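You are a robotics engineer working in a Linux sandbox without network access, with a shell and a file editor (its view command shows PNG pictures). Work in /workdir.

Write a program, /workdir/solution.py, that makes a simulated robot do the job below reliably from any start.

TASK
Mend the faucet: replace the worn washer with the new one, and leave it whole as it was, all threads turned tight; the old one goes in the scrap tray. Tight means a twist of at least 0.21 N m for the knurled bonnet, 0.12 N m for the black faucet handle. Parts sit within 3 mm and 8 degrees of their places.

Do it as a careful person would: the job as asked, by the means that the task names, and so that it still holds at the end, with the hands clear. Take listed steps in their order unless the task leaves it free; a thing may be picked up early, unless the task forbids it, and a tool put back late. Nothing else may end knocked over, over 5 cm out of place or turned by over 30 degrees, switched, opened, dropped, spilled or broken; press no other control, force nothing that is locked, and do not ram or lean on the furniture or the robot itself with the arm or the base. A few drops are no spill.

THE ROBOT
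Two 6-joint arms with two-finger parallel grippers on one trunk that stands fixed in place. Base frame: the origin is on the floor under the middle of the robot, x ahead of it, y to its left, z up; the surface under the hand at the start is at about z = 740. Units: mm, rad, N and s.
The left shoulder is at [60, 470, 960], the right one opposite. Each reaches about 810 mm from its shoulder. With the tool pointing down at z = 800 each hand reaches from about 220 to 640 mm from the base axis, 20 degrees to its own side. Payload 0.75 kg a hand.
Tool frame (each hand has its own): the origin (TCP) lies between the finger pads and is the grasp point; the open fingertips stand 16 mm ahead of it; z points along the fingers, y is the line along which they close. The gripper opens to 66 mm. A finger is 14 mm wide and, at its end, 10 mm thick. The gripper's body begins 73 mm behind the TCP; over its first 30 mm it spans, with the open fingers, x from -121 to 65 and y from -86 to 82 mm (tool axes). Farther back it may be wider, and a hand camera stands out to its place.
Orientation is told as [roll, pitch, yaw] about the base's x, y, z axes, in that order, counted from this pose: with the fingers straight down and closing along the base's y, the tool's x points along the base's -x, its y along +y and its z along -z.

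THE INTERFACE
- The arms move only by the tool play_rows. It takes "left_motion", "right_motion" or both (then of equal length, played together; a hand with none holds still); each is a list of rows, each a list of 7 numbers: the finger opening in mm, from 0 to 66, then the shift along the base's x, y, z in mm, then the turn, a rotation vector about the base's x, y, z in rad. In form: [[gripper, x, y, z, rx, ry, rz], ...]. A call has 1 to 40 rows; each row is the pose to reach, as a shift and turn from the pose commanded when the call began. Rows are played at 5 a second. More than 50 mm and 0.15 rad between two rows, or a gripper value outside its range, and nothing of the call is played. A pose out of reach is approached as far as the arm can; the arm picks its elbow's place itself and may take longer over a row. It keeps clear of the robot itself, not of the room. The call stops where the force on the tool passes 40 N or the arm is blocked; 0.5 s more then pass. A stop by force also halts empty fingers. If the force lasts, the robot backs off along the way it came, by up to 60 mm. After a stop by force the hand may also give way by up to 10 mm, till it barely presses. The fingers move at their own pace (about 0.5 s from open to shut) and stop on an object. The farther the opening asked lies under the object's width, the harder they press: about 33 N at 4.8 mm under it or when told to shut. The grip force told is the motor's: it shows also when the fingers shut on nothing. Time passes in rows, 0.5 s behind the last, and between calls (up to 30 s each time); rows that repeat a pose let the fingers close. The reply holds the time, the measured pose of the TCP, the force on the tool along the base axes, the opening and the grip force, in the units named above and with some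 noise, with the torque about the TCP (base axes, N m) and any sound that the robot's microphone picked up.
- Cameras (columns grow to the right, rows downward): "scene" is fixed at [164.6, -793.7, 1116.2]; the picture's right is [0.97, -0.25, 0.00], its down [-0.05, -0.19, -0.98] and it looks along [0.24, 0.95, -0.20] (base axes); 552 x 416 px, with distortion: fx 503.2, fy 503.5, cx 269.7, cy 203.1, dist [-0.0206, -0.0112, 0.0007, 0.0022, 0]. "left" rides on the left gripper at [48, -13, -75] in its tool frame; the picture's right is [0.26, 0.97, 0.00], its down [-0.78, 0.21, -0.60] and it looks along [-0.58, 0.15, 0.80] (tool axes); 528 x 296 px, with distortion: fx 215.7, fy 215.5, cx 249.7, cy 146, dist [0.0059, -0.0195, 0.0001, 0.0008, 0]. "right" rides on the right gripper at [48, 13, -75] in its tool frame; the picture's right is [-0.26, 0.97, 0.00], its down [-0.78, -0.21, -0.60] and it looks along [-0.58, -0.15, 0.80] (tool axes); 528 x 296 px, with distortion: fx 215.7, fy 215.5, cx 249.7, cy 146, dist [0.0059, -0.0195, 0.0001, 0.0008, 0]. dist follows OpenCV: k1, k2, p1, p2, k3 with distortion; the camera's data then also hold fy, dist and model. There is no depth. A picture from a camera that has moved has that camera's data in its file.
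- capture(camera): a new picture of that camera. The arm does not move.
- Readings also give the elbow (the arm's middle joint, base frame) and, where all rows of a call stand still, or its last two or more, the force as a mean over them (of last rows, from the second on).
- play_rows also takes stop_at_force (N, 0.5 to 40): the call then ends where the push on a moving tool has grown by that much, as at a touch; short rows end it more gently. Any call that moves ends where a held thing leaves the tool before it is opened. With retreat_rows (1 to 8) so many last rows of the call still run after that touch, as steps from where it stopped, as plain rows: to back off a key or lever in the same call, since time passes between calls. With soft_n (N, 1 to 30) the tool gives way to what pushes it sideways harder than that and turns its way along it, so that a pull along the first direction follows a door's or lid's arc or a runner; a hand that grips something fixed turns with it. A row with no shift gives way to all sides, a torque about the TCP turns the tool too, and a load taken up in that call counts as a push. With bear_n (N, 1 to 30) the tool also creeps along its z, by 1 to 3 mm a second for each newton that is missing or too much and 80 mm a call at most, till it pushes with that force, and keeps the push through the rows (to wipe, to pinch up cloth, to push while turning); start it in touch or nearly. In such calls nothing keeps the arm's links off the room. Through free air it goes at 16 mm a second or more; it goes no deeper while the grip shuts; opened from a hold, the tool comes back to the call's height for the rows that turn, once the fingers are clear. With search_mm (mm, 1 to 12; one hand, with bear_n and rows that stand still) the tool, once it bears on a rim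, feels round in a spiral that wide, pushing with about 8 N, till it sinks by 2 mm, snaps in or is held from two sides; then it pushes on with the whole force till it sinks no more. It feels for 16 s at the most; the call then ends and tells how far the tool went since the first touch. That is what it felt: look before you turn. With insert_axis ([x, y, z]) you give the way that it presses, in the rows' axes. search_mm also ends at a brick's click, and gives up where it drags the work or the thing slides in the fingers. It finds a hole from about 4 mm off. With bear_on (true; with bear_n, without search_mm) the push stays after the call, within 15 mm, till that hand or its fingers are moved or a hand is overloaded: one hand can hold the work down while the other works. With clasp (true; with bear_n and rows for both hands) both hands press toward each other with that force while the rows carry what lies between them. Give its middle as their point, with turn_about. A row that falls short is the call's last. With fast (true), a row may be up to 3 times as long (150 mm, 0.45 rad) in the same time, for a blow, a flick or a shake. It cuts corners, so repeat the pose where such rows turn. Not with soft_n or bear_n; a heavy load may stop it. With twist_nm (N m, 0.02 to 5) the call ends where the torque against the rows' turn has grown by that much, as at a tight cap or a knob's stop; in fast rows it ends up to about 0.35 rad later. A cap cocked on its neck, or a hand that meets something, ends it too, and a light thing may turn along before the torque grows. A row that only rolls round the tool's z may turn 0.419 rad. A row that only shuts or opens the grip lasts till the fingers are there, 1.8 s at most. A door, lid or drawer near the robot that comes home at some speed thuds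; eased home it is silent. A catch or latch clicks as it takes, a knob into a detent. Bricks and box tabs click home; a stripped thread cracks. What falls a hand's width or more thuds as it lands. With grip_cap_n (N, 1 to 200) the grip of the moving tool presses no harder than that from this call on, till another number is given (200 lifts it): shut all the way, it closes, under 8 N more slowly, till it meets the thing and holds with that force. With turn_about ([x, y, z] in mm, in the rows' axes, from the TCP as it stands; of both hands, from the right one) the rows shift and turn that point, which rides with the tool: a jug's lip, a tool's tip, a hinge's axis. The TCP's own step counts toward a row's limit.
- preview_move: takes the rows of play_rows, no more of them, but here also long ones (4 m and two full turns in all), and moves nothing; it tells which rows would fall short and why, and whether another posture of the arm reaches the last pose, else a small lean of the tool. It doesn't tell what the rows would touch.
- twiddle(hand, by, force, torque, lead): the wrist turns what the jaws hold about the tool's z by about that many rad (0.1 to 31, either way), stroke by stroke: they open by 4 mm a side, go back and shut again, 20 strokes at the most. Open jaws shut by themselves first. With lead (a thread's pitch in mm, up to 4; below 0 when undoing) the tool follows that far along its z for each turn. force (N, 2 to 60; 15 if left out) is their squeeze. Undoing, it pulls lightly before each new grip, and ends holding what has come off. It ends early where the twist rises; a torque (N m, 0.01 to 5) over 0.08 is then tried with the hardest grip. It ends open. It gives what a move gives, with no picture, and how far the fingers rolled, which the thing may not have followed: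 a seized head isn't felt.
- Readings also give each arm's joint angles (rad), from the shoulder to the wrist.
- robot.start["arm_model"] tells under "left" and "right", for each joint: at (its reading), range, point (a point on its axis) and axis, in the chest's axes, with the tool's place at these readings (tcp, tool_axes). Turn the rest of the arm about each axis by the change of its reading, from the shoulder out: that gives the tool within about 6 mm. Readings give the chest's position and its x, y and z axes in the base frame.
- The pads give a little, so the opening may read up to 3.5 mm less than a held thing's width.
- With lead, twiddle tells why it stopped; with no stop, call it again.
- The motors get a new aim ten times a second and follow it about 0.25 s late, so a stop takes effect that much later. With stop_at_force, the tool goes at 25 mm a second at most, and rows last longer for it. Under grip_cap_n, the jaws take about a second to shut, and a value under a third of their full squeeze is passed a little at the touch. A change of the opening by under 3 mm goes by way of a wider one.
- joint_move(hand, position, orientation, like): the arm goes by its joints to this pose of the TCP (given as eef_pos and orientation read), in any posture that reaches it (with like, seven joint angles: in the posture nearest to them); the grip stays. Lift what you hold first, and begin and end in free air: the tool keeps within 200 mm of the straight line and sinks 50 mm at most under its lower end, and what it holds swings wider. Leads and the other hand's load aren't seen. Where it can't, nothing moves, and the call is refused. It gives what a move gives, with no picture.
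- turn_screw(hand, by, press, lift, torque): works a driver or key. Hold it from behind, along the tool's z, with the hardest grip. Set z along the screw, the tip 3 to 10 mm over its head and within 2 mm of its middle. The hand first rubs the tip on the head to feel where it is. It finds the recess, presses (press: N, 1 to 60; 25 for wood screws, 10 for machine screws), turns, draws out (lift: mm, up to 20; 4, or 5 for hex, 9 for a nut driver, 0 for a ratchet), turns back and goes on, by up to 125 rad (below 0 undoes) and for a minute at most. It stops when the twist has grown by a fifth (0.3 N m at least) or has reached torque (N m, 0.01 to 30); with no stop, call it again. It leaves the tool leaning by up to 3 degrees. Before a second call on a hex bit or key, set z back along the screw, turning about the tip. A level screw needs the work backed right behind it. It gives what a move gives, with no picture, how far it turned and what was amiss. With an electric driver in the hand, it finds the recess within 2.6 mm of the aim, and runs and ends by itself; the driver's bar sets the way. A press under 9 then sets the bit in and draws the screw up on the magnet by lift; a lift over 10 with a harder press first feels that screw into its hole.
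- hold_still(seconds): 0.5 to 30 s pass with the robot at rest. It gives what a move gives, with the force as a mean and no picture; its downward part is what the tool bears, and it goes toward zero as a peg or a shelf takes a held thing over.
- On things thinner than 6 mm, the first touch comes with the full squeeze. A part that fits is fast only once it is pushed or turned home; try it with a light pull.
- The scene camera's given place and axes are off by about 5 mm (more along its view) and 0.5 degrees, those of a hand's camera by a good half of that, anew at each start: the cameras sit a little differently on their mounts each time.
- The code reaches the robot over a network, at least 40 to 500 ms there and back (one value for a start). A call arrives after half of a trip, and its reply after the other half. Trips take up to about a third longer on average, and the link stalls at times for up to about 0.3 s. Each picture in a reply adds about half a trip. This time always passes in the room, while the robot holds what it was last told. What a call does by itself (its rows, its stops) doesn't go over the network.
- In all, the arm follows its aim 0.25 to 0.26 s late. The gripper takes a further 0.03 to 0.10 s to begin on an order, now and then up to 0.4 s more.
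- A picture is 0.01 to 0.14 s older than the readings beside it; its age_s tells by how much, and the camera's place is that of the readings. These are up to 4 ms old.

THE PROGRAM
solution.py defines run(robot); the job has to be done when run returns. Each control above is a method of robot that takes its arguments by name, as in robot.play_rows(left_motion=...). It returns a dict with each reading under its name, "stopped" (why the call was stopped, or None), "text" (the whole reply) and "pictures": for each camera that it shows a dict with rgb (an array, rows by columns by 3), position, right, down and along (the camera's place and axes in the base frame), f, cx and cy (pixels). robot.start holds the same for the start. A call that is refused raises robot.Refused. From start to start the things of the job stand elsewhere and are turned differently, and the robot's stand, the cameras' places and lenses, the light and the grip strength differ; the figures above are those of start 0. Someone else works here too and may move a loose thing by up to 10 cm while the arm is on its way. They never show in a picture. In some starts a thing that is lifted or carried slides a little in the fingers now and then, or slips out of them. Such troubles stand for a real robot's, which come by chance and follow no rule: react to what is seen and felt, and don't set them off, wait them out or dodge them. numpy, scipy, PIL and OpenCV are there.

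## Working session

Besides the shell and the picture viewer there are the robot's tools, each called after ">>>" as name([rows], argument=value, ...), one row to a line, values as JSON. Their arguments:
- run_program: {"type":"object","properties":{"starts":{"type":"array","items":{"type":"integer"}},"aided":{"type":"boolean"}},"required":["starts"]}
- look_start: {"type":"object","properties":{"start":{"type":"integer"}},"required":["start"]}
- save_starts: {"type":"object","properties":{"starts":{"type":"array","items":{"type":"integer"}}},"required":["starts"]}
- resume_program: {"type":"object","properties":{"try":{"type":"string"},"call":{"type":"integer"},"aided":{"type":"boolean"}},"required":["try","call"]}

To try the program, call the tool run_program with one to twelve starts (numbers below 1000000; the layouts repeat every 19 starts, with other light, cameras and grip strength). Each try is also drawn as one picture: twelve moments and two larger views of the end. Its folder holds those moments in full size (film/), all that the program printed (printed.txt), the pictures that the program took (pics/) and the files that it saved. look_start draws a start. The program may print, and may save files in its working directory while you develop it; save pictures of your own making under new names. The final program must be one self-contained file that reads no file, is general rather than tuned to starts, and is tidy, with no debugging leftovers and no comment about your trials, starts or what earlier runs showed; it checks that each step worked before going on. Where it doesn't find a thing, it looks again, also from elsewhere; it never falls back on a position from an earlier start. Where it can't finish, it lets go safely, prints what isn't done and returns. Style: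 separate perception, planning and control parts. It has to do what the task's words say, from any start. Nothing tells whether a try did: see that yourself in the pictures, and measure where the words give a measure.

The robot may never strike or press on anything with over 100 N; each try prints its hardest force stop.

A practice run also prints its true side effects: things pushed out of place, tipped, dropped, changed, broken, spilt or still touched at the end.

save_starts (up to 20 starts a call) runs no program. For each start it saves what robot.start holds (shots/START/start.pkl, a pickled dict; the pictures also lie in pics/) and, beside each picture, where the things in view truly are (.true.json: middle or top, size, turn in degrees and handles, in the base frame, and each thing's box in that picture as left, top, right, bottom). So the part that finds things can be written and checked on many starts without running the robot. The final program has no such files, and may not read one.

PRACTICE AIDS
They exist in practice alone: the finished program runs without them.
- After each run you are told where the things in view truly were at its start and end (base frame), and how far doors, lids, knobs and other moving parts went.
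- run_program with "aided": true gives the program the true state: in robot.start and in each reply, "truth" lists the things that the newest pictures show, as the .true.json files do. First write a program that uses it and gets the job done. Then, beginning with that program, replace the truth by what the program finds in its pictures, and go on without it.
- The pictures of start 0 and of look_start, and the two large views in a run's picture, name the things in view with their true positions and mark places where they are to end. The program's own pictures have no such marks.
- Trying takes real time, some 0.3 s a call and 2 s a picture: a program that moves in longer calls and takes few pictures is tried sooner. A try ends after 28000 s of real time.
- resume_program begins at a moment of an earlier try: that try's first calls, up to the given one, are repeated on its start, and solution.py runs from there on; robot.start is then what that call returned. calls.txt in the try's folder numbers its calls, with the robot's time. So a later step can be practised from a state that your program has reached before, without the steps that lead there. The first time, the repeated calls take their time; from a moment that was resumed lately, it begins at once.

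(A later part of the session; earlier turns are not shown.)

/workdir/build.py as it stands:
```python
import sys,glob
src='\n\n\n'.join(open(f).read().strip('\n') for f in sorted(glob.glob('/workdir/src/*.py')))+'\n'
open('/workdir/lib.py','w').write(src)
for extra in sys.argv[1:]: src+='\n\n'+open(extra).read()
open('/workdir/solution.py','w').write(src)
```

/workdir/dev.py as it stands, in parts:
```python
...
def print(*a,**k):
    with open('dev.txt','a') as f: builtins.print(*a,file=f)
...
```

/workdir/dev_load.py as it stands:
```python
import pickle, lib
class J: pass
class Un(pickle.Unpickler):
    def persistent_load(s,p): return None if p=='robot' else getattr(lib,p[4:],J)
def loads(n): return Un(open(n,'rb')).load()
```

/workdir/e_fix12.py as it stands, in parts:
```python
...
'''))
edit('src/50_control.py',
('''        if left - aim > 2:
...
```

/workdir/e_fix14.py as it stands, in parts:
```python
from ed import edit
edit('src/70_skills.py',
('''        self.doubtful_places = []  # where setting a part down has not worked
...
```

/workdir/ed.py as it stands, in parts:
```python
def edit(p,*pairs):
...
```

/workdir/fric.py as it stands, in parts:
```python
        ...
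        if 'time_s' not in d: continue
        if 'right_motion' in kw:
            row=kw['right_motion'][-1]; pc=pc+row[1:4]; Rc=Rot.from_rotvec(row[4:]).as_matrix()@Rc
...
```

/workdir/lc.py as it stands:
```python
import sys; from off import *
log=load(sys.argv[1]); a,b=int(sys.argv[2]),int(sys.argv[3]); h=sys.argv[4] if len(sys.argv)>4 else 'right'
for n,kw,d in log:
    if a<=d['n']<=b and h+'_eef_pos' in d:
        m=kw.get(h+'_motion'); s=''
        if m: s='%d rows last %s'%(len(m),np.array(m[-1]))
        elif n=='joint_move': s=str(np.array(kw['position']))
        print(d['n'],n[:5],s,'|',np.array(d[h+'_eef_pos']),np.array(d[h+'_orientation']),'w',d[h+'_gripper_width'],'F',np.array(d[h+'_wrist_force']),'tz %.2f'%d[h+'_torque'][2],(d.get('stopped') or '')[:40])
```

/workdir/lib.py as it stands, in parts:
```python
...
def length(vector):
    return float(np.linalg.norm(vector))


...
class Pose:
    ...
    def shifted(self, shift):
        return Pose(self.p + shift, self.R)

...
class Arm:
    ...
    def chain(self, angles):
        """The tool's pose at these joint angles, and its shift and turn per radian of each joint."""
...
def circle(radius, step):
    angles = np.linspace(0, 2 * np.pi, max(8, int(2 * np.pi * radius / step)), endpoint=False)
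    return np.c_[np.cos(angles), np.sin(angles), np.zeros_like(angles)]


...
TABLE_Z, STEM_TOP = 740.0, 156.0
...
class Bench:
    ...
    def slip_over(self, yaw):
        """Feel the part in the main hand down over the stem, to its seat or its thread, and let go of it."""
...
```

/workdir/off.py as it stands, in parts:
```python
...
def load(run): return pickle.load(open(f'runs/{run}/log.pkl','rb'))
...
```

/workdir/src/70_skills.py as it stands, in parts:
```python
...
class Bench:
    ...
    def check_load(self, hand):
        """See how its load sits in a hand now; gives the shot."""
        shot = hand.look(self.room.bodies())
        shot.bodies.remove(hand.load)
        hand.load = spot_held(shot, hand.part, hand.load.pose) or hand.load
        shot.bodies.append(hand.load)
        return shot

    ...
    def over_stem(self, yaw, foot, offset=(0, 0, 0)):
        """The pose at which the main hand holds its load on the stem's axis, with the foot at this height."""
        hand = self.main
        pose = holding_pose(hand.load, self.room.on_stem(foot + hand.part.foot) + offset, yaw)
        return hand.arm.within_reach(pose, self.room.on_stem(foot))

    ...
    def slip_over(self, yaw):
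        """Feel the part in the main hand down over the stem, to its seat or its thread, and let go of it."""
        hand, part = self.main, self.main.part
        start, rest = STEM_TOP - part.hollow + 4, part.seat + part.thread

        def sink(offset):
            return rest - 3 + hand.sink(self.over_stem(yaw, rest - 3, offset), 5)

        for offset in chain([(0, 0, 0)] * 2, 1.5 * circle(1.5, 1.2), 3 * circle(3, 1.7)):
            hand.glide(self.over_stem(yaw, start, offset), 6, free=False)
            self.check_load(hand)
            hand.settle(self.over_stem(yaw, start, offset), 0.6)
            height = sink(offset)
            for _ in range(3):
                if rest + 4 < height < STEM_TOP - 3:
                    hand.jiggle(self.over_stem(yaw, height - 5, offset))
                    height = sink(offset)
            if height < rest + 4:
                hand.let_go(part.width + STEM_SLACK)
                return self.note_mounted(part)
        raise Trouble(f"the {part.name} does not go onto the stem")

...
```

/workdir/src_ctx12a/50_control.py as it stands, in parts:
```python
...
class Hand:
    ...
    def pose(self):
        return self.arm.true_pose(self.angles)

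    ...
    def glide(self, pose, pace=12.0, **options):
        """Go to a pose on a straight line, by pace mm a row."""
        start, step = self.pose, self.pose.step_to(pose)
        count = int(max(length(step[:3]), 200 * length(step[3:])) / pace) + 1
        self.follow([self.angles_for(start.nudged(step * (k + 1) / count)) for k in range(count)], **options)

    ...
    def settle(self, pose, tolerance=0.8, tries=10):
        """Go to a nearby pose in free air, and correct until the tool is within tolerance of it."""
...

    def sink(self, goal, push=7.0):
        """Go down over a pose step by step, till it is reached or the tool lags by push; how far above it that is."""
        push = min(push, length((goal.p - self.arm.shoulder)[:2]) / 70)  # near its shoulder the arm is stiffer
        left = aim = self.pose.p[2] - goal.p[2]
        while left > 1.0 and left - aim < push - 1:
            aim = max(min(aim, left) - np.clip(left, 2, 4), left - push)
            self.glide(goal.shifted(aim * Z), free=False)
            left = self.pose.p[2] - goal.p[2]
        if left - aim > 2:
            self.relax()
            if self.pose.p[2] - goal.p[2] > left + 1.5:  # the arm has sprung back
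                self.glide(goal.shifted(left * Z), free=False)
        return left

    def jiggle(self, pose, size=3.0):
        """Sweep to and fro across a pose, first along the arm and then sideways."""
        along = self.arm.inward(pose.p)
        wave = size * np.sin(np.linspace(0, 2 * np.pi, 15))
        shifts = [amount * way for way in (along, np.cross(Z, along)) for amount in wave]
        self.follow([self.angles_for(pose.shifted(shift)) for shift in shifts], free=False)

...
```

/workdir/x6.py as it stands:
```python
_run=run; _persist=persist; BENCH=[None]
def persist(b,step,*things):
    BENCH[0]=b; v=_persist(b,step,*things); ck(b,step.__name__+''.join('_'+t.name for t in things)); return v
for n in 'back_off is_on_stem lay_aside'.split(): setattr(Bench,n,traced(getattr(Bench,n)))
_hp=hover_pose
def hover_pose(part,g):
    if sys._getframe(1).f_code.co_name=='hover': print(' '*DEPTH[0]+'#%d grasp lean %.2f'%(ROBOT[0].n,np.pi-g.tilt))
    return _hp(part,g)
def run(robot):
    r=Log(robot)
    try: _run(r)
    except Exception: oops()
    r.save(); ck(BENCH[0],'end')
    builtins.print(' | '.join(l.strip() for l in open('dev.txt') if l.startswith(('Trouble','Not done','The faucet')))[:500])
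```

```bash
cd /workdir && python t88.py 031_start196 154 162 | head -12; sed -n '/fetch(new washer/,/put_on/p' runs/031_start196/dev.txt | grep -v "block" | cut -c1-170; python t88.py 031_start202 204 213 | head -12; cat t78.py | head -30
```

```text
[0.94 1.01 0.84 0.01 0.89 0.01]
154 q     0     0     0 | drag    -9   -10    -8 | end   -23    -2   -11 z 805.5 stretch drag -51.1
156 q   117  -124     2 | drag   106  -144     8 | end    92  -136     4 z 773.7 stretch drag -27.9
157 q   115  -133    14 | drag    95  -158    23 | end    95  -150    19 z 777.5 stretch drag -17.6
158 q   135  -184    38 | drag   134  -194    30 | end   121  -186    26 z 781.3 stretch drag -15.0
159 q   134  -174    26 | drag   112  -194    36 | end   112  -194    36 z 778.7 stretch drag -15.0
160 q   133  -177    36 | drag   112  -194    36 | end   112  -194    36 z 780.5 stretch drag -15.0
161 q   136  -177    32 | drag   112  -194    36 | end   112  -194    36 z 778.4 stretch drag -15.0
162 q   136  -178    33 | drag   112  -194    36 | end   112  -194    36 z 778.6 stretch drag -15.0
stall_new_washer.pkl [-2.8 13.9  8.3  5.1  3.3 -6.9] [ 1.7 14.   8.1  2.6  3.6  2.2]
k_install_bonnet.pkl [-1.2 14.1  7.   3.1  3.4 -6. ] [ 1.8 16.7  8.4  2.5  5.5  2.9]
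k_install_handle.pkl [ 0.8 17.   5.8 -2.5  0.1  7. ] [ 1.6 13.3  8.8  4.1  4.7  1.6]
#150 fetch(new washer)
 #150 lay_aside(right)
 #150 find(new washer)
  #152 spot(() new washer <[ 499.8 -111.3  740. ] t[ 0. -0.]> [454.7   76.18 755.66] 130 [-0.  0.  1.]) -> body<[454.5  75.8 755.7] t[-0.  0.]> score 0.57
 #152 pick(right new washer)
  #153 grasp lean 0.40
  #155 spot(() new washer <[ 499.8 -111.3  740. ] t[ 0. -0.]> [454.55  75.82 755.71] 45 [0. 0. 1.]) -> body<[454.5  75.6 755.6] t[ 0. -0.]> score 0.60
  #159 sink(right <[451.3  71.2 757.1] t[13.1 18.1]>) -> 21.53 at<[451.8  72.5 776. ] t[13.3 18.4]> w41.9 f0 F[13.3, 18.8, -3.4]
  #161 !! pick the fingers have missed the new washer
 #161 !! fetch the fingers have missed the new washer
Trouble: the fingers have missed the new washer.
#161 back_off()
#163 fetch(new washer)
 #163 lay_aside(right)
 #163 find(new washer)
  #165 spot(() new washer <[ 499.8 -111.3  740. ] t[ 0. -0.]> [454.51  75.63 755.6 ] 130 [ 0. -0.  1.]) -> body<[454.8  75.4 756.1] t[0. 0.]> score 0.64
 #165 pick(right new washer)
  #166 grasp lean 0.40
  #168 spot(() new washer <[ 499.8 -111.3  740. ] t[ 0. -0.]> [454.79  75.43 756.1 ] 45 [0. 0. 1.]) -> body<[454.5  75.3 755.7] t[-0. -0.]> score 0.64
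  #175 sink(right <[451.2  70.9 757.1] t[13.1 18.1]>) -> 12.00 at<[452.9  73.1 769.2] t[13.4 18.8]> w42.9 f0 F[13.8, 18.7, -1.9]
  #179 spot_held(new washer <[ 3.3  0.  14.1] t[-23.2   0. ]>) -> held<[-2.2 -0.6 16.4] t[-23.4   0.1]> sup 0.21
 #179 plan_insertion(new washer held<[-2.2 -0.6 16.4] t[-23.4   0.1]>) -> 0.68 
#179 put_on()
[ 1.22  1.1   0.65 -0.05  1.45  1.27]
204 q     0     0     0 | drag    -7   -23     8 | end   -20   -30    12 z 788.2 stretch drag -15.8
206 q    48   -19   -40 | drag    37   -24   -53 | end    23   -18   -48 z 765.2 stretch drag -15.0
207 q    57   -39   -24 | drag    44   -35   -36 | end    31   -35   -36 z 766.0 stretch drag -13.5
208 q    47    -1   -56 | drag     4    -7   -59 | end    17   -12   -54 z 760.7 stretch drag -15.4
209 q    58   -19   -55 | drag    42    -7   -69 | end    27   -12   -65 z 759.4 stretch drag -15.4
210 q    53    -9   -68 | drag    18    -7   -75 | end    33   -12   -70 z 759.5 stretch drag -15.4
211 q    54   -12   -64 | drag    28   -23   -64 | end    28   -23   -64 z 759.8 stretch drag -14.3
212 q    51   -14   -65 | drag    28   -23   -64 | end    28   -23   -64 z 762.2 stretch drag -14.3
213 q    53   -24   -57 | drag    28   -23   -64 | end    28   -23   -64 z 763.5 stretch drag -14.3
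stall_new_washer.pkl [-0.5 13.8 12.2 -0.   1.4 -1.1] [ 1.7 13.6  5.8  3.3  3.8  1.5]
k_install_bonnet.pkl [ 0.8 16.1 10.8 -4.2 -0.9  6.7] [ 2.7 13.8 10.2  2.1  6.2  2.8]
import re,glob,numpy as np
rows=[]
for f in sorted(glob.glob('runs/02[0-9]_start*/dev.txt'))+sorted(glob.glob('runs/03[0-9]_start*/dev.txt')):
    ctx=None
    for l in open(f):
        m=re.search(r'#\d+ (pick|set_down|slip_over|drop_in_tray)\((.*)',l)
        if m: ctx=m[1]+(' '+m[2].split(' ',1)[1].strip(')\n') if m[1]=='pick' else '')
        m=re.search(r'#(\d+) sink\((\w+) <\[(.*?)\] t\[(.*?)\].*-> (\S+) at<\[(.*?)\]',l)
        if m:
            g=np.array(m[3].split(),float); a=np.array(m[6].split(),float); sh=np.array([60,470 if m[2]=='left' else -470])
            rows.append((ctx,f[5:17],int(m[1]),float(m[5]),a[2]-g[2]-float(m[5]),np.linalg.norm(a[:2]-sh),np.linalg.norm(np.array(m[4].split(),float)),np.linalg.norm(a[:2]-g[:2])))
for c in sorted({r[0] for r in rows}):
    R=[r for r in rows if r[0]==c]; d=np.array([r[4] for r in R])
    print(c,len(R),'rise pct',np.percentile(d,[0,25,50,75,90,100]).round(1))
    print('   ',[(r[1],r[2],round(r[3],1),round(r[4],1),int(r[5]),int(r[6])) for r in sorted(R,key=lambda r:-r[4])[:8] if r[4]>1.5])
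```

```bash
cd /workdir && python - <<'EOF'
from off import *
log=load('031_start202')
for n,kw,d in log:
    if 200<=d['n']<=217 and n=='capture':
        print(d['n'],[(t['name'],t['centre'],t.get('tilt')) for t in d.get('truth') or [] if t['name'] in('new washer',)])
EOF
python lc.py 031_start202 204 214 | cut -c1-170; sed -n '/pick(right new washer/,/put_on/p' runs/031_start202/dev.txt | grep -v "block" | cut -c1-170;  grep "calibrate ->" runs/031_start202/dev.txt
```

```text
202 [('new washer', [257.0, 80.0, 744.0], 0)]
205 [('new washer', [257.0, 80.0, 744.0], 0)]
217 [('new washer', [258.0, 89.0, 744.0], 0)]
204 play_ 39 rows last [ 42.5   -4.71  15.46 -41.61   0.09  -0.1   -2.4 ] | [266.7  69.1 788.2] [-0.07 -0.03 -0.04] w 42.4 F [ 1.3  2.1 -4.1] tz -0.01 
206 play_ 9 rows last [ 42.5   -1.01   2.42 -29.2    0.01  -0.     0.  ] | [267.3  73.2 765.2] [-0.06 -0.03 -0.04] w 42.4 F [ 4.1 13.4 -1. ] tz -0.06 
207 play_ 4 rows last [42.5  -0.36  0.51  0.3  -0.    0.01 -0.  ] | [266.   74.1 766. ] [-0.07 -0.02 -0.04] w 42.4 F [ 0.6  5.5 -0.3] tz -0.04 
208 play_ 4 rows last [42.5  -0.01  0.08  0.98  0.01 -0.   -0.  ] | [265.6  72.5 760.7] [-0.06 -0.03 -0.04] w 42.4 F [ 4.9 12.4 -4.3] tz 0.00 
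209 play_ 4 rows last [42.5   0.12  0.5  -5.55 -0.   -0.01  0.  ] | [267.4  74.2 759.4] [-0.06 -0.03 -0.04] w 42.4 F [ -3.5 -11.4  -0.9] tz 0.00 
210 play_ 4 rows last [42.5   0.02  0.09 -3.21  0.    0.    0.  ] | [267.8  75.1 759.5] [-0.05 -0.04 -0.04] w 42.4 F [ 3.6 12.1 -0.9] tz -0.02 
211 play_ 4 rows last [42.5   2.24  1.85  6.08  0.01 -0.   -0.  ] | [267.8  74.9 759.8] [-0.05 -0.04 -0.04] w 42.4 F [-1.2 -4.4 -2.7] tz -0.04 
212 play_ 8 rows last [0. 0. 0. 0. 0. 0. 0.] | [269.4  75.9 762.2] [-0.05 -0.04 -0.03] w 0.0 F [-2.2 -3.7 -1.1] tz 0.00 
213 play_ 2 rows last [42.5  0.   0.   0.   0.   0.   0. ] | [269.   76.5 763.5] [-0.05 -0.04 -0.03] w 43.0 F [-1.9 -3.8 -0.5] tz 0.03 
214 play_ 2 rows last [57.  0.  0.  0.  0.  0.  0.] | [268.8  76.5 761.7] [-0.04 -0.04 -0.03] w 57.1 F [ 6.1 17.8 -2.4] tz -0.03 
 #202 pick(right new washer)
  #203 grasp lean 0.00
  #205 spot(() new washer <[404.8  -3.3 741. ] t[-0.  0.]> [262.37  84.62 744.69] 45 [0. 0. 1.]) -> body<[261.4  84.9 744.2] t[-0. -0.]> score 0.78
  #211 sink(right <[261.4  84.9 757.5] t[0. 0.]>) -> 3.38 at<[263.7  86.7 761.2] t[0.2 0.4]> w42.4 f0 F[-1.2, -4.4, -2.7]
  #213 !! pick the fingers have missed the new washer
 #213 !! fetch the fingers have missed the new washer
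Trouble: the fingers have missed the new washer.
#213 back_off()
#215 fetch(new washer)
 #215 lay_aside(right)
 #215 find(new washer)
  #217 spot(() new washer <[404.8  -3.3 741. ] t[-0.  0.]> [261.44  84.87 744.16] 130 [-0. -0.  1.]) -> body<[263.2  93.2 744.9] t[ 0. -0.]> score 0.70
 #217 pick(right new washer)
  #218 grasp lean 0.10
  #220 spot(() new washer <[404.8  -3.3 741. ] t[-0.  0.]> [263.23  93.24 744.93] 45 [0. 0. 1.]) -> body<[262.1  93.8 744. ] t[ 0. -0.]> score 0.65
  #226 sink(right <[260.9  93.8 757.5] t[5.7 0.1]>) -> -0.16 at<[261.1  93.5 758.2] t[5.8 0. ]> w43.0 f0 F[-2.2, -7.7, -1.3]
  #230 spot_held(new washer <[ 0.2  0.  12.7] t[-5.8  0. ]>) -> held<[-0.1 -0.2 12.8] t[-6.7 -0. ]> sup 0.37
 #230 plan_insertion(new washer held<[-0.1 -0.2 12.8] t[-6.7 -0. ]>) -> 0.93 
#230 put_on()
#22  calibrate -> None [404.11  -2.81 741.03] [-0.09  0.01 -0.37  2.83 -2.32 -4.  ] [ 1.32 -1.02 -5.21] sup 0.64
#39  calibrate -> None [404.8   -3.32 741.03] [-0.77 -0.04  0.08 -0.42  0.79 -0.1 ] [ 1.55  2.76 -6.89] sup 0.73
```

```bash
cd /workdir && cat > e_fix15.py <<'EOF'
from ed import edit
edit('src/50_control.py',
(('    def sink(self','        if left - aim > 2:'),
'''    def sink(self, goal, push=7.0):
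        """Go down over a pose by steps, till it is reached or the tool twice lags by push; how far above it that is."""
        push = min(push, length((goal.p - self.arm.shoulder)[:2]) / 70)  # near its shoulder the arm is stiffer
        left = aim = lowest = self.pose.p[2] - goal.p[2]
        stalls = 0  # one alone may come from the joints' friction
        while left > 1.0 and stalls < 2:
            aim = max(min(aim, left) - np.clip(left, 2, 4), left - push)
            self.glide(goal.shifted(aim * Z), free=False)
            left = self.pose.p[2] - goal.p[2]
            stalls = (stalls if left > lowest - 1 else 0) + int(left - aim > push - 1)
            lowest = min(lowest, left)
'''))
edit('src/70_skills.py',
(('        def sink(offset):','            if height < rest + 4:'),
'''        def pose(foot, offset):
            return self.over_stem(yaw, start, offset).shifted((foot - start) * Z)

        def sink(offset):
            return rest - 3 + hand.sink(pose(rest - 3, offset), 5)

        for offset in chain([(0, 0, 0)] * 2, 1.5 * circle(1.5, 1.2), 3 * circle(3, 1.7)):
            hand.glide(pose(start, offset), 6, free=False)
            self.check_load(hand)
            hand.settle(pose(start, offset), 0.6)
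            height = sink(offset)
            for _ in range(3):
                if rest + 4 < height < STEM_TOP - 3:
                    hand.jiggle(pose(height - 5, offset))
                    height = sink(offset)
'''))
EOF
python e_fix15.py && python build.py && python lint.py | tail -1; sed -n '/def slip_over/,/def turn_in/p' src/70_skills.py; python pv.py 031_start193 2>&1 | tail -1; ls runs/031_start193/film | tr '\n' ' '
```

```text
long lines 0 120 lines 2105
    def slip_over(self, yaw):
        """Feel the part in the main hand down over the stem, to its seat or its thread, and let go of it."""
        hand, part = self.main, self.main.part
        start, rest = STEM_TOP - part.hollow + 4, part.seat + part.thread

        def pose(foot, offset):
            return self.over_stem(yaw, start, offset).shifted((foot - start) * Z)

        def sink(offset):
            return rest - 3 + hand.sink(pose(rest - 3, offset), 5)

        for offset in chain([(0, 0, 0)] * 2, 1.5 * circle(1.5, 1.2), 3 * circle(3, 1.7)):
            hand.glide(pose(start, offset), 6, free=False)
            self.check_load(hand)
            hand.settle(pose(start, offset), 0.6)
            height = sink(offset)
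            for _ in range(3):
                if rest + 4 < height < STEM_TOP - 3:
                    hand.jiggle(pose(height - 5, offset))
                    height = sink(offset)
            if height < rest + 4:
                hand.let_go(part.width + STEM_SLACK)
                return self.note_mounted(part)
        raise Trouble(f"the {part.name} does not go onto the stem")

    def turn_in(self, part, by, pace, twist):
IndexError: list index out of range
00_0s.png 01_24s.png 02_85s.png 03_110s.png 04_158s.png 05_204s.png 06_288s.png 07_362s.png 08_462s.png 09_576s.png 10_805s.png 11_910s.png 
```

View /workdir/runs/031_start193/film.png

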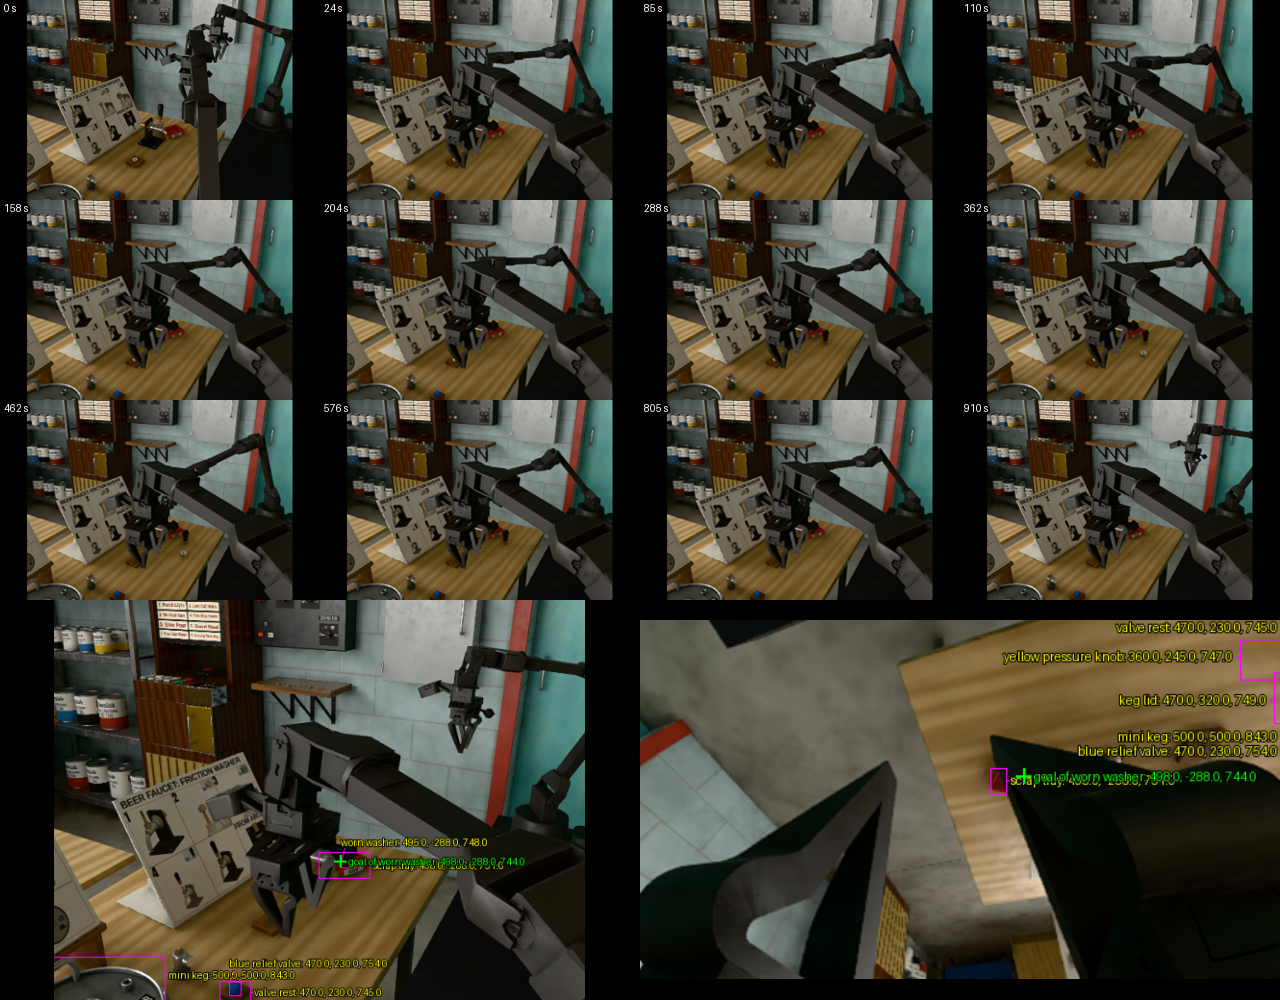

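```bash
cd /workdir && python build.py dev.py x6.py && cp -r src src_ctx12b && grep -h "height_over_seat" runs/031_start193/dev.txt | cut -c1-120
```

```text
 #190 height_over_seat(new washer <[ 499.7 -154.7  740.3] t[0. 0.]>) -> 0.26 sup 0.78
 #266 height_over_seat(bonnet <[ 499.7 -154.7  740.3] t[0. 0.]>) -> 0.06 sup 0.76
 #352 height_over_seat(handle <[ 499.7 -154.7  740.3] t[0. 0.]>) -> 0.89 sup 0.85
```

>>> run_program(starts=[206,196,202,209,221,225,215,224,227,218,222,228], aided=true)

```text
start 206: the program ran to its end; ended at 1035 s after 420 calls; force stops 0; side effects: none; picture: runs/032_start206/film.png
truly, at the start (base frame, mm): new washer middle [356.0, 172.0, 756.0], turned -96.0 degrees; knurled bonnet middle [400.0, -10.0, 854.0], turned -90.0 degrees; black faucet handle middle [400.0, -10.0, 917.0], turned -90.0 degrees; scrap top [346.0, -37.0, 747.0], turned 17.0 degrees; washer block middle [356.0, 172.0, 749.0], turned -96.0 degrees; scrap tray middle [345.0, -37.0, 754.0], turned 17.0 degrees; blue relief valve middle [370.0, 380.0, 754.0], turned 90.0 degrees; valve rest middle [370.0, 380.0, 745.0], turned -90.0 degrees; yellow pressure knob middle [260.0, 395.0, 747.0], turned 90.0 degrees; grey gas regulator middle [485.0, 385.0, 772.0], turned -90.0 degrees
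truly, at the end (base frame, mm): new washer middle [400.0, -9.0, 856.0], turned -1.0 degrees; knurled bonnet middle [400.0, -10.0, 854.0], turned -86.0 degrees; black faucet handle middle [400.0, -10.0, 917.0], turned -87.0 degrees; worn washer middle [345.0, -45.0, 751.0], turned -62.0 degrees; scrap top [346.0, -37.0, 747.0], turned 17.0 degrees; teal tap handle middle [260.0, 480.0, 767.0], turned 90.0 degrees; yellow pressure knob middle [260.0, 395.0, 747.0], turned 90.0 degrees; blue relief valve middle [370.0, 380.0, 754.0], turned 90.0 degrees; valve rest middle [370.0, 380.0, 745.0], turned -90.0 degrees; keg lid middle [370.0, 470.0, 749.0], turned 90.0 degrees; grey gas regulator middle [485.0, 385.0, 772.0], turned -90.0 degrees; washer block middle [357.0, 170.0, 749.0], turned -95.0 degrees; mini keg middle [400.0, 650.0, 843.0], turned -90.0 degrees
The faucet is mended.

start 196: the program ran to its end; ended at 1018 s after 398 calls; force stops 1, the hardest at 40 N; side effects: none; picture: runs/032_start196/film.png
truly, at the start (base frame, mm): new washer middle [455.0, 77.0, 756.0], turned -70.0 degrees; knurled bonnet middle [500.0, -110.0, 854.0], turned -90.0 degrees; black faucet handle middle [500.0, -110.0, 917.0], turned -90.0 degrees; scrap top [394.0, -103.0, 744.0], turned 90.0 degrees; washer block middle [455.0, 77.0, 749.0], turned -70.0 degrees; scrap tray middle [394.0, -103.0, 751.0], turned 90.0 degrees; yellow pressure knob middle [360.0, 295.0, 747.0], turned 90.0 degrees; blue relief valve middle [470.0, 280.0, 754.0], turned 90.0 degrees
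truly, at the end (base frame, mm): new washer middle [500.0, -109.0, 856.0], turned -81.0 degrees; knurled bonnet middle [500.0, -110.0, 854.0], turned 125.0 degrees; black faucet handle middle [500.0, -110.0, 917.0], turned -91.0 degrees; worn washer middle [397.0, -97.0, 748.0], turned -19.0 degrees; scrap top [394.0, -103.0, 744.0], turned 90.0 degrees; teal tap handle middle [360.0, 380.0, 767.0], turned 90.0 degrees; yellow pressure knob middle [360.0, 295.0, 747.0], turned 90.0 degrees; keg lid middle [470.0, 370.0, 749.0], turned 90.0 degrees; blue relief valve middle [470.0, 280.0, 754.0], turned 90.0 degrees; valve rest middle [470.0, 280.0, 745.0], turned -90.0 degrees; mini keg middle [500.0, 550.0, 843.0], turned -90.0 degrees
Trouble: the bonnet has slipped out of the fingers. | The faucet is mended.

start 202: the program ran to its end; ended at 1108 s after 422 calls; force stops 0; side effects: none; picture: runs/032_start202/film.png
truly, at the start (base frame, mm): new washer middle [475.0, 111.0, 756.0], turned -69.0 degrees; knurled bonnet middle [400.0, -10.0, 854.0], turned -90.0 degrees; black faucet handle middle [400.0, -10.0, 917.0], turned -90.0 degrees; scrap top [350.0, -2.0, 747.0], turned -175.0 degrees; scrap tray middle [350.0, -2.0, 754.0], turned -175.0 degrees; washer block middle [475.0, 111.0, 749.0], turned -69.0 degrees
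truly, at the end (base frame, mm): new washer middle [400.0, -9.0, 856.0], turned -110.0 degrees; knurled bonnet middle [400.0, -10.0, 854.0], turned -88.0 degrees; black faucet handle middle [400.0, -10.0, 917.0], turned -128.0 degrees; worn washer middle [333.0, -3.0, 750.0], turned -109.0 degrees; scrap top [350.0, -2.0, 747.0], turned -175.0 degrees; grey gas regulator middle [485.0, 385.0, 772.0], turned -90.0 degrees
The faucet is mended.

start 209: the program ran to its end; ended at 1092 s after 378 calls; force stops 0; side effects: none; picture: runs/032_start209/film.png
truly, at the start (base frame, mm): new washer middle [317.0, 173.0, 756.0], turned -67.0 degrees; knurled bonnet middle [400.0, -10.0, 854.0], turned -90.0 degrees; black faucet handle middle [400.0, -10.0, 917.0], turned -90.0 degrees; scrap top [375.0, -119.0, 744.0], turned -60.0 degrees; washer block middle [317.0, 173.0, 749.0], turned -67.0 degrees; scrap tray middle [375.0, -119.0, 751.0], turned -60.0 degrees; blue relief valve middle [370.0, 380.0, 754.0], turned 90.0 degrees; valve rest middle [370.0, 380.0, 745.0], turned -90.0 degrees; yellow pressure knob middle [260.0, 395.0, 747.0], turned 90.0 degrees; grey gas regulator middle [485.0, 385.0, 772.0], turned -90.0 degrees
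truly, at the end (base frame, mm): knurled bonnet middle [400.0, -10.0, 854.0], turned -87.0 degrees; black faucet handle middle [400.0, -10.0, 917.0], turned -87.0 degrees; worn washer middle [376.0, -123.0, 748.0], turned -142.0 degrees; scrap top [375.0, -119.0, 744.0], turned -60.0 degrees; teal tap handle middle [260.0, 480.0, 767.0], turned 90.0 degrees; yellow pressure knob middle [260.0, 395.0, 747.0], turned 90.0 degrees; blue relief valve middle [370.0, 380.0, 754.0], turned 90.0 degrees; valve rest middle [370.0, 380.0, 745.0], turned -90.0 degrees; keg lid middle [370.0, 470.0, 749.0], turned 90.0 degrees; washer block middle [316.0, 173.0, 749.0], turned -67.0 degrees; grey gas regulator middle [485.0, 385.0, 772.0], turned -90.0 degrees; black beer tap middle [474.0, 470.0, 772.0], turned -90.0 degrees; mini keg middle [400.0, 650.0, 843.0], turned -90.0 degrees; scrap tray middle [375.0, -119.0, 751.0], turned -60.0 degrees
The faucet is mended.

start 221: the program ran to its end; ended at 1084 s after 419 calls; force stops 0; side effects: none; picture: runs/032_start221/film.png
truly, at the start (base frame, mm): new washer middle [475.0, 111.0, 756.0], turned -69.0 degrees; knurled bonnet middle [400.0, -10.0, 854.0], turned -90.0 degrees; black faucet handle middle [400.0, -10.0, 917.0], turned -90.0 degrees; scrap top [350.0, -2.0, 747.0], turned -175.0 degrees; scrap tray middle [350.0, -2.0, 754.0], turned -175.0 degrees; washer block middle [475.0, 111.0, 749.0], turned -69.0 degrees; blue relief valve middle [370.0, 380.0, 754.0], turned 90.0 degrees; valve rest middle [370.0, 380.0, 745.0], turned -90.0 degrees; yellow pressure knob middle [260.0, 395.0, 747.0], turned 90.0 degrees; grey gas regulator middle [485.0, 385.0, 772.0], turned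 -90.0 degrees
truly, at the end (base frame, mm): new washer middle [400.0, -10.0, 856.0], turned -112.0 degrees; knurled bonnet middle [400.0, -10.0, 854.0], turned -107.0 degrees; black faucet handle middle [400.0, -10.0, 917.0], turned -67.0 degrees; worn washer middle [347.0, -2.0, 751.0], turned 7.0 degrees; scrap top [350.0, -2.0, 747.0], turned -175.0 degrees; blue relief valve middle [370.0, 380.0, 754.0], turned 90.0 degrees; grey gas regulator middle [485.0, 385.0, 772.0], turned -90.0 degrees; black beer tap middle [474.0, 470.0, 772.0], turned -90.0 degrees; mini keg middle [400.0, 650.0, 843.0], turned -90.0 degrees
The faucet is mended.

start 225: the program ran to its end; ended at 1030 s after 397 calls; force stops 0; side effects: none; picture: runs/032_start225/film.png
truly, at the start (base frame, mm): new washer middle [356.0, 172.0, 756.0], turned -96.0 degrees; knurled bonnet middle [400.0, -10.0, 854.0], turned -90.0 degrees; black faucet handle middle [400.0, -10.0, 917.0], turned -90.0 degrees; scrap top [346.0, -37.0, 747.0], turned 17.0 degrees; washer block middle [356.0, 172.0, 749.0], turned -96.0 degrees; scrap tray middle [345.0, -37.0, 754.0], turned 17.0 degrees; blue relief valve middle [370.0, 380.0, 754.0], turned 90.0 degrees; valve rest middle [370.0, 380.0, 745.0], turned -90.0 degrees; yellow pressure knob middle [260.0, 395.0, 747.0], turned 90.0 degrees; grey gas regulator middle [485.0, 385.0, 772.0], turned -90.0 degrees
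truly, at the end (base frame, mm): new washer middle [400.0, -10.0, 856.0], turned -19.0 degrees; knurled bonnet middle [400.0, -10.0, 854.0], turned -99.0 degrees; black faucet handle middle [400.0, -10.0, 917.0], turned -89.0 degrees; worn washer middle [345.0, -35.0, 751.0], turned -64.0 degrees; scrap top [346.0, -37.0, 747.0], turned 17.0 degrees; teal tap handle middle [260.0, 480.0, 767.0], turned 90.0 degrees; yellow pressure knob middle [260.0, 395.0, 747.0], turned 90.0 degrees; valve rest middle [370.0, 380.0, 745.0], turned -90.0 degrees; keg lid middle [370.0, 470.0, 749.0], turned 90.0 degrees; grey gas regulator middle [485.0, 385.0, 772.0], turned -90.0 degrees; washer block middle [358.0, 171.0, 749.0], turned -96.0 degrees; mini keg middle [400.0, 650.0, 843.0], turned -90.0 degrees
The faucet is mended.

start 215: the program ran to its end; ended at 964 s after 374 calls; force stops 0; side effects: none; picture: runs/032_start215/film.png
truly, at the start (base frame, mm): new washer middle [455.0, 77.0, 756.0], turned -70.0 degrees; knurled bonnet middle [500.0, -110.0, 854.0], turned -90.0 degrees; black faucet handle middle [500.0, -110.0, 917.0], turned -90.0 degrees; scrap top [394.0, -103.0, 744.0], turned 90.0 degrees; scrap tray middle [394.0, -103.0, 751.0], turned 90.0 degrees; washer block middle [455.0, 77.0, 749.0], turned -70.0 degrees; yellow pressure knob middle [360.0, 295.0, 747.0], turned 90.0 degrees
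truly, at the end (base frame, mm): new washer middle [500.0, -110.0, 856.0], turned -85.0 degrees; knurled bonnet middle [500.0, -110.0, 854.0], turned -81.0 degrees; black faucet handle middle [500.0, -110.0, 917.0], turned -88.0 degrees; worn washer middle [392.0, -104.0, 748.0], turned -82.0 degrees; scrap top [394.0, -103.0, 744.0], turned 90.0 degrees; teal tap handle middle [360.0, 380.0, 767.0], turned 90.0 degrees; yellow pressure knob middle [360.0, 295.0, 747.0], turned 90.0 degrees; keg lid middle [470.0, 370.0, 749.0], turned 90.0 degrees; blue relief valve middle [470.0, 280.0, 754.0], turned 90.0 degrees; valve rest middle [470.0, 280.0, 745.0], turned -90.0 degrees; mini keg middle [500.0, 550.0, 843.0], turned -90.0 degrees
Trouble: the bonnet is not as it was seen. | The faucet is mended.

start 224: the program ran to its end; ended at 917 s after 348 calls; force stops 0; side effects: none; picture: runs/032_start224/film.png
truly, at the start (base frame, mm): new washer middle [409.0, -55.0, 756.0], turned -60.0 degrees; knurled bonnet middle [500.0, -110.0, 854.0], turned -90.0 degrees; black faucet handle middle [500.0, -110.0, 917.0], turned -90.0 degrees; scrap top [501.0, -249.0, 744.0], turned -6.0 degrees; washer block middle [409.0, -55.0, 749.0], turned -60.0 degrees; scrap tray middle [501.0, -249.0, 751.0], turned -6.0 degrees; yellow pressure knob middle [360.0, 295.0, 747.0], turned 90.0 degrees
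truly, at the end (base frame, mm): new washer middle [499.0, -110.0, 856.0], turned -27.0 degrees; teal tap handle middle [360.0, 380.0, 767.0], turned 90.0 degrees; yellow pressure knob middle [360.0, 295.0, 747.0], turned 90.0 degrees; keg lid middle [470.0, 370.0, 749.0], turned 90.0 degrees; blue relief valve middle [470.0, 280.0, 754.0], turned 90.0 degrees; valve rest middle [470.0, 280.0, 745.0], turned -90.0 degrees; mini keg middle [500.0, 550.0, 843.0], turned -90.0 degrees; scrap tray middle [501.0, -249.0, 751.0], turned -6.0 degrees
The faucet is mended.

start 227: the program ran to its end; ended at 867 s after 357 calls; force stops 0; side effects: none; picture: runs/032_start227/film.png
truly, at the start (base frame, mm): new washer middle [413.0, 45.0, 756.0], turned -53.0 degrees; knurled bonnet middle [500.0, -110.0, 854.0], turned -90.0 degrees; black faucet handle middle [500.0, -110.0, 917.0], turned -90.0 degrees; scrap top [456.0, -198.0, 744.0], turned 134.0 degrees; scrap tray middle [456.0, -198.0, 751.0], turned 134.0 degrees; washer block middle [413.0, 45.0, 749.0], turned -53.0 degrees; yellow pressure knob middle [360.0, 295.0, 747.0], turned 90.0 degrees
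truly, at the end (base frame, mm): new washer middle [500.0, -110.0, 856.0], turned -69.0 degrees; knurled bonnet middle [500.0, -110.0, 854.0], turned -112.0 degrees; black faucet handle middle [500.0, -110.0, 917.0], turned -89.0 degrees; worn washer middle [456.0, -198.0, 748.0], turned 127.0 degrees; scrap top [456.0, -198.0, 744.0], turned 134.0 degrees; teal tap handle middle [360.0, 380.0, 767.0], turned 90.0 degrees; yellow pressure knob middle [360.0, 295.0, 747.0], turned 90.0 degrees; keg lid middle [470.0, 370.0, 749.0], turned 90.0 degrees; blue relief valve middle [470.0, 280.0, 754.0], turned 90.0 degrees; valve rest middle [470.0, 280.0, 745.0], turned -90.0 degrees; mini keg middle [500.0, 550.0, 843.0], turned -90.0 degrees; scrap tray middle [456.0, -198.0, 751.0], turned 134.0 degrees
The faucet is mended.

start 218: the program ran to its end; ended at 1108 s after 411 calls; force stops 0; side effects: none; picture: runs/032_start218/film.png
truly, at the start (base frame, mm): new washer middle [503.0, 69.0, 756.0], turned -77.0 degrees; knurled bonnet middle [450.0, -60.0, 854.0], turned -90.0 degrees; black faucet handle middle [450.0, -60.0, 917.0], turned -90.0 degrees; scrap top [511.0, -236.0, 744.0], turned -64.0 degrees; washer block middle [503.0, 69.0, 749.0], turned -77.0 degrees
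truly, at the end (base frame, mm): new washer middle [450.0, -59.0, 856.0], turned -156.0 degrees; knurled bonnet middle [450.0, -60.0, 854.0], turned -103.0 degrees; black faucet handle middle [450.0, -60.0, 917.0], turned -97.0 degrees; worn washer middle [510.0, -237.0, 748.0], turned 28.0 degrees; scrap top [511.0, -236.0, 744.0], turned -64.0 degrees; valve rest middle [420.0, 330.0, 745.0], turned -90.0 degrees; grey gas regulator middle [535.0, 335.0, 772.0], turned -90.0 degrees; scrap tray middle [511.0, -236.0, 751.0], turned -64.0 degrees
The faucet is mended.

start 222: the program ran to its end; ended at 1159 s after 466 calls; force stops 0; side effects: none; picture: runs/032_start222/film.png
truly, at the start (base frame, mm): new washer middle [440.0, 132.0, 756.0], turned -84.0 degrees; knurled bonnet middle [450.0, -60.0, 854.0], turned -90.0 degrees; black faucet handle middle [450.0, -60.0, 917.0], turned -90.0 degrees; scrap top [349.0, -7.0, 744.0], turned -157.0 degrees; scrap tray middle [349.0, -7.0, 751.0], turned -157.0 degrees; washer block middle [440.0, 132.0, 749.0], turned -84.0 degrees; yellow pressure knob middle [310.0, 345.0, 747.0], turned 90.0 degrees; blue relief valve middle [420.0, 330.0, 754.0], turned 90.0 degrees
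truly, at the end (base frame, mm): new washer middle [450.0, -60.0, 856.0], turned 19.0 degrees; knurled bonnet middle [450.0, -60.0, 854.0], turned -101.0 degrees; black faucet handle middle [450.0, -60.0, 917.0], turned -90.0 degrees; worn washer middle [346.0, -11.0, 748.0], turned -34.0 degrees; scrap top [349.0, -7.0, 744.0], turned -157.0 degrees; teal tap handle middle [310.0, 430.0, 767.0], turned 90.0 degrees; yellow pressure knob middle [310.0, 345.0, 747.0], turned 90.0 degrees; blue relief valve middle [420.0, 330.0, 754.0], turned 90.0 degrees; keg lid middle [420.0, 420.0, 749.0], turned 90.0 degrees; valve rest middle [420.0, 330.0, 745.0], turned -90.0 degrees; mini keg middle [450.0, 600.0, 843.0], turned -90.0 degrees; grey gas regulator middle [535.0, 335.0, 772.0], turned -90.0 degrees; black beer tap middle [524.0, 420.0, 772.0], turned -90.0 degrees
The faucet is mended.

start 228: the program ran to its end; ended at 1038 s after 397 calls; force stops 0; side effects: none; picture: runs/032_start228/film.png
truly, at the start (base frame, mm): new washer middle [317.0, 173.0, 756.0], turned -67.0 degrees; knurled bonnet middle [400.0, -10.0, 854.0], turned -90.0 degrees; black faucet handle middle [400.0, -10.0, 917.0], turned -90.0 degrees; scrap top [375.0, -119.0, 744.0], turned -60.0 degrees; washer block middle [317.0, 173.0, 749.0], turned -67.0 degrees; scrap tray middle [375.0, -119.0, 751.0], turned -60.0 degrees; blue relief valve middle [370.0, 380.0, 754.0], turned 90.0 degrees; valve rest middle [370.0, 380.0, 745.0], turned -90.0 degrees; yellow pressure knob middle [260.0, 395.0, 747.0], turned 90.0 degrees; grey gas regulator middle [485.0, 385.0, 772.0], turned -90.0 degrees
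truly, at the end (base frame, mm): new washer middle [400.0, -10.0, 856.0], turned 78.0 degrees; knurled bonnet middle [400.0, -10.0, 854.0], turned -79.0 degrees; black faucet handle middle [400.0, -10.0, 917.0], turned -112.0 degrees; worn washer middle [377.0, -119.0, 748.0], turned -165.0 degrees; scrap top [375.0, -119.0, 744.0], turned -60.0 degrees; teal tap handle middle [260.0, 480.0, 767.0], turned 90.0 degrees; yellow pressure knob middle [260.0, 395.0, 747.0], turned 90.0 degrees; blue relief valve middle [370.0, 380.0, 754.0], turned 90.0 degrees; valve rest middle [370.0, 380.0, 745.0], turned -90.0 degrees; keg lid middle [370.0, 470.0, 749.0], turned 90.0 degrees; grey gas regulator middle [485.0, 385.0, 772.0], turned -90.0 degrees; washer block middle [320.0, 174.0, 749.0], turned -67.0 degrees; black beer tap middle [474.0, 470.0, 772.0], turned -90.0 degrees; mini keg middle [400.0, 650.0, 843.0], turned -90.0 degrees; scrap tray middle [375.0, -119.0, 751.0], turned -60.0 degrees
The faucet is mended.
```

```bash
cd /workdir; grep -n "stopped=" runs/032_start196/dev.txt | grep -v "torque grew" | cut -c1-200; awk '/force on the tool|passed|40 N/{if(!f)f=NR} {a[NR]=$0} END{for(i=f-8;i<f+6;i++) print substr(a[i],1,170)}' runs/032_start196/dev.txt; python - <<'EOF'
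import re,glob
for run in ('028','030','031','032'):
    tries=[];
    for f in sorted(glob.glob(f'/workdir/runs/{run}_start*/dev.txt')):
        n=None;o=[]
        for l in open(f):
            if 'slip_over(' in l: o.append(0); n=True
            elif n and 'sink(' in l and ' 5) ->' in l: o[-1]+=1
        tries.append(f[23:26]+':'+','.join(map(str,o)))
    print(run,*tries)
EOF
```

```text
48:-- 118 play_rows {} stopped= stopped in row 11 (right hand): the force on the tool passed its limit at 40 N (the readings are from after the stop); the commanded pose is now the measured one | stop
 #98 roll 5.50 went 5.49 dz 1.1 twist 0.07 
 #102 grip_on_stem(bonnet 105.11 -2.75) -> True at<[ 500.3 -111.1  862.8] t[-0.5  0.6]> w27.8 f33 F[8.7, 6.7, 0.5]
 #103 roll 5.50 went 5.49 dz 0.8 twist 0.06 
 #109 grip_on_stem(bonnet 106.21 -2.75) -> True at<[ 500.1 -111.1  861.3] t[-0.2  0.5]> w28.5 f32 F[5.2, 4.4, 0.7]
 #110 roll 5.50 went 5.48 dz 1.3 twist 0.07 
 #114 grip_on_stem(bonnet 107.32 -2.75) -> True at<[ 499.9 -111.1  863.9] t[-0.3  0.4]> w27.8 f33 F[4.8, 3.6, 1.2]
 #115 roll 5.50 went 5.49 dz 0.6 twist 0.05 
 #117 comes_free() -> True at<[ 501.1 -110.7  882.1] t[0.  0.7]> w27.8 f33 F[12.8, 9.8, 1.4]
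-- 118 play_rows {} stopped= stopped in row 11 (right hand): the force on the tool passed its limit at 40 N (the readings are from after the stop); the commanded pose is 
 #119 !! take_off the bonnet has slipped out of the fingers
Trouble: the bonnet has slipped out of the fingers.
#119 back_off()
 #120 leave_stem()
 #123 is_on_stem(bonnet)
028 133:1,1,2 140:1,1,1 141:2,3,1 148:2,1,1 149:1,1,1 150:1,1,1 151:2,1,1 153:1,1,1 154:2,1,1 155:1,1,1 160:1,1,1 179:2,1,1
030 157:1,1,1 158:1,2,1 161:4,1,1 164:1,1,1 165:1,2,1 168:1,1,1 169:1,1,1 172:1,1,1 180:1,1,1 181:1,1,1 183:2,3,1 185:1,1,1
031 190:1,4,1 191:1,1,1 192:1,1,1 193:1,1,1 194:1,1,1 195:1,1,1 196:1,3,1 197:1,1,1 198:1,1,2 202:1,1,1 206:1,2,21,1 208:2,1,4
032 196:1,2,1 202:1,1,1 206:3,1,1 209:1,1,1 215:1,1,1 218:1,1,1 221:1,1,1 222:1,10,1 224:1,1,1 225:1,1,1 227:1,1,1 228:1,1,1
```

```bash
cd /workdir && python lc.py 032_start196 115 124 | cut -c1-175; python - <<'EOF'
from off import *
for run,k in (('032_start196',118),('030_start180',101)):
    log=load(run)
    for n,kw,d in log:
        if d['n']==k: print(d['text'][:420].replace('\n',' | ')); print(np.array(kw['right_motion'])[:,1:4].round(1).tolist())
        if d['n'] in (k-1,k): print(d['n'],d['time_s'])
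EOF
sed -n '/slipped out/,/leave_stem/p' runs/032_start196/dev.txt | head -12 | cut -c1-150; grep -h "has slipped" runs/0[12]*/printed.txt runs/03*/printed.txt | wc -l; grep -l "has slipped" runs/02[3-8]*/printed.txt runs/03*/printed.txt
```

```text
115 play_ 19 rows last [ 0.    0.    0.    0.   -0.1  -0.27  5.49] | [ 499.8 -108.8  866.2] [-0.03  0.01 -2.86] w 27.8 F [18.7 14.6  3.5] tz -0.04 
116 play_ 6 rows last [ 0.   -0.38  0.06  8.48  0.   -0.   -0.01] | [ 500.6 -108.5  876.2] [-0.04  0.01 -2.86] w 27.8 F [ 5.9  4.8 -1. ] tz -0.01 
117 play_ 5 rows last [ 0.   -0.14 -0.1   6.    0.    0.    0.  ] | [ 501.  -108.4  883.8] [-0.03  0.01 -2.86] w 27.8 F [12.8  9.8  1.4] tz 0.02 
118 play_ 12 rows last [ 0.   -0.   -0.57 53.63  0.   -0.    0.  ] | [ 501.2 -108.6  907. ] [-0.02 -0.02 -2.86] w 6.9 F [-6.2 -6.  -4.6] tz 0.03 stopped in row 11 (right hand)
119 joint [ 502.78 -107.    922.89] | [ 501.3 -108.6  907. ] [-0.02 -0.02 -2.86] w 6.9 F [7.2 6.3 0.1] tz 0.02 
120 play_ 2 rows last [42.3  0.   0.   0.   0.   0.   0. ] | [ 501.3 -108.6  907. ] [-0.02 -0.02 -2.86] w 42.2 F [6.5 5.3 0.2] tz 0.00 
121 play_ 7 rows last [42.3   0.    0.    0.   -0.    0.1  -2.75] | [ 500.4 -109.   906. ] [0.03 0.01 0.68] w 42.2 F [ 4.7  3.8 -0.1] tz 0.02 
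122 play_ 6 rows last [42.3  -1.07 -0.63 12.56 -0.    0.    0.01] | [ 500.6 -108.6  925.3] [0.03 0.01 0.68] w 42.2 F [4.4 3.9 1.5] tz 0.05 
123 play_ 8 rows last [ 42.3  -43.2  -34.79  17.89   0.    -0.    -0.01] | [ 457.5 -143.9  940.7] [0.03 0.01 0.68] w 42.2 F [7.7 6.4 1.3] tz 0.01 
124 play_ 2 rows last [48.3  0.   0.   0.   0.   0.   0. ] | [ 457.7 -143.6  940.7] [0.03 0.   0.68] w 48.2 F [10.2  8.6  1.9] tz 0.01 
117 324.9
time_s: 327.9 | left_eef_pos: [249.2, 376.2, 1081.8] | left_orientation: [-0.005, -0.007, 0.0] | left_wrist_force: [0.0, -0.1, 0.6] | left_torque: [0.02, 0.02, -0.01] | left_gripper_width: 66.2 | left_finger_force: 0.1 | left_joint angles: [0.459, -0.49, 0.0, 1.965, 0.002, 1.66, 0.457] | left_elbow: [-18.6, 509.6, 1252.5] | right_eef_pos: [501.2, -108.6, 907.0] | right_orientation: [-0.023, -0.019, -2.859] | right_wrist_force: [-6.2, -6.0
[[2.2, 1.2, 20.2], [1.9, 1.0, 25.8], [1.7, 0.8, 31.3], [1.5, 0.6, 36.9], [1.3, 0.5, 42.4], [1.0, 0.3, 47.9], [0.4, -0.3, 36.1], [0.3, -0.3, 41.6], [0.2, -0.4, 47.2], [0.2, -0.4, 47.2], [0.2, -0.4, 47.2], [-0.0, -0.6, 53.6]]
118 327.9
100 314.2
time_s: 317.2 | left_eef_pos: [248.8, 376.9, 1081.8] | left_orientation: [-0.007, -0.009, 0.0] | left_wrist_force: [-0.7, -0.3, -0.9] | left_torque: [-0.01, -0.03, 0.01] | left_gripper_width: 65.9 | left_finger_force: 0.2 | left_joint angles: [0.457, -0.494, 0.0, 1.967, 0.002, 1.66, 0.456] | left_elbow: [-20.4, 510.3, 1253.2] | right_eef_pos: [451.2, -53.6, 930.7] | right_orientation: [0.065, 0.058, -2.693] | right_wrist_force: [5.7, 7.1,
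[[0.7, 0.9, 15.2], [0.6, 0.7, 21.1], [0.4, 0.5, 27.0], [0.3, 0.3, 32.8], [0.1, 0.1, 38.7], [-0.1, -0.1, 44.6], [-0.7, -0.9, 33.9], [-0.8, -0.9, 39.8], [-0.9, -1.0, 45.7], [-0.9, -1.0, 45.7], [-0.9, -1.0, 45.7], [-1.1, -1.3, 52.0]]
101 317.2
 #119 !! take_off the bonnet has slipped out of the fingers
Trouble: the bonnet has slipped out of the fingers.
#119 back_off()
 #120 leave_stem()
22
runs/028_start133/printed.txt
runs/030_start180/printed.txt
runs/032_start196/printed.txt
```

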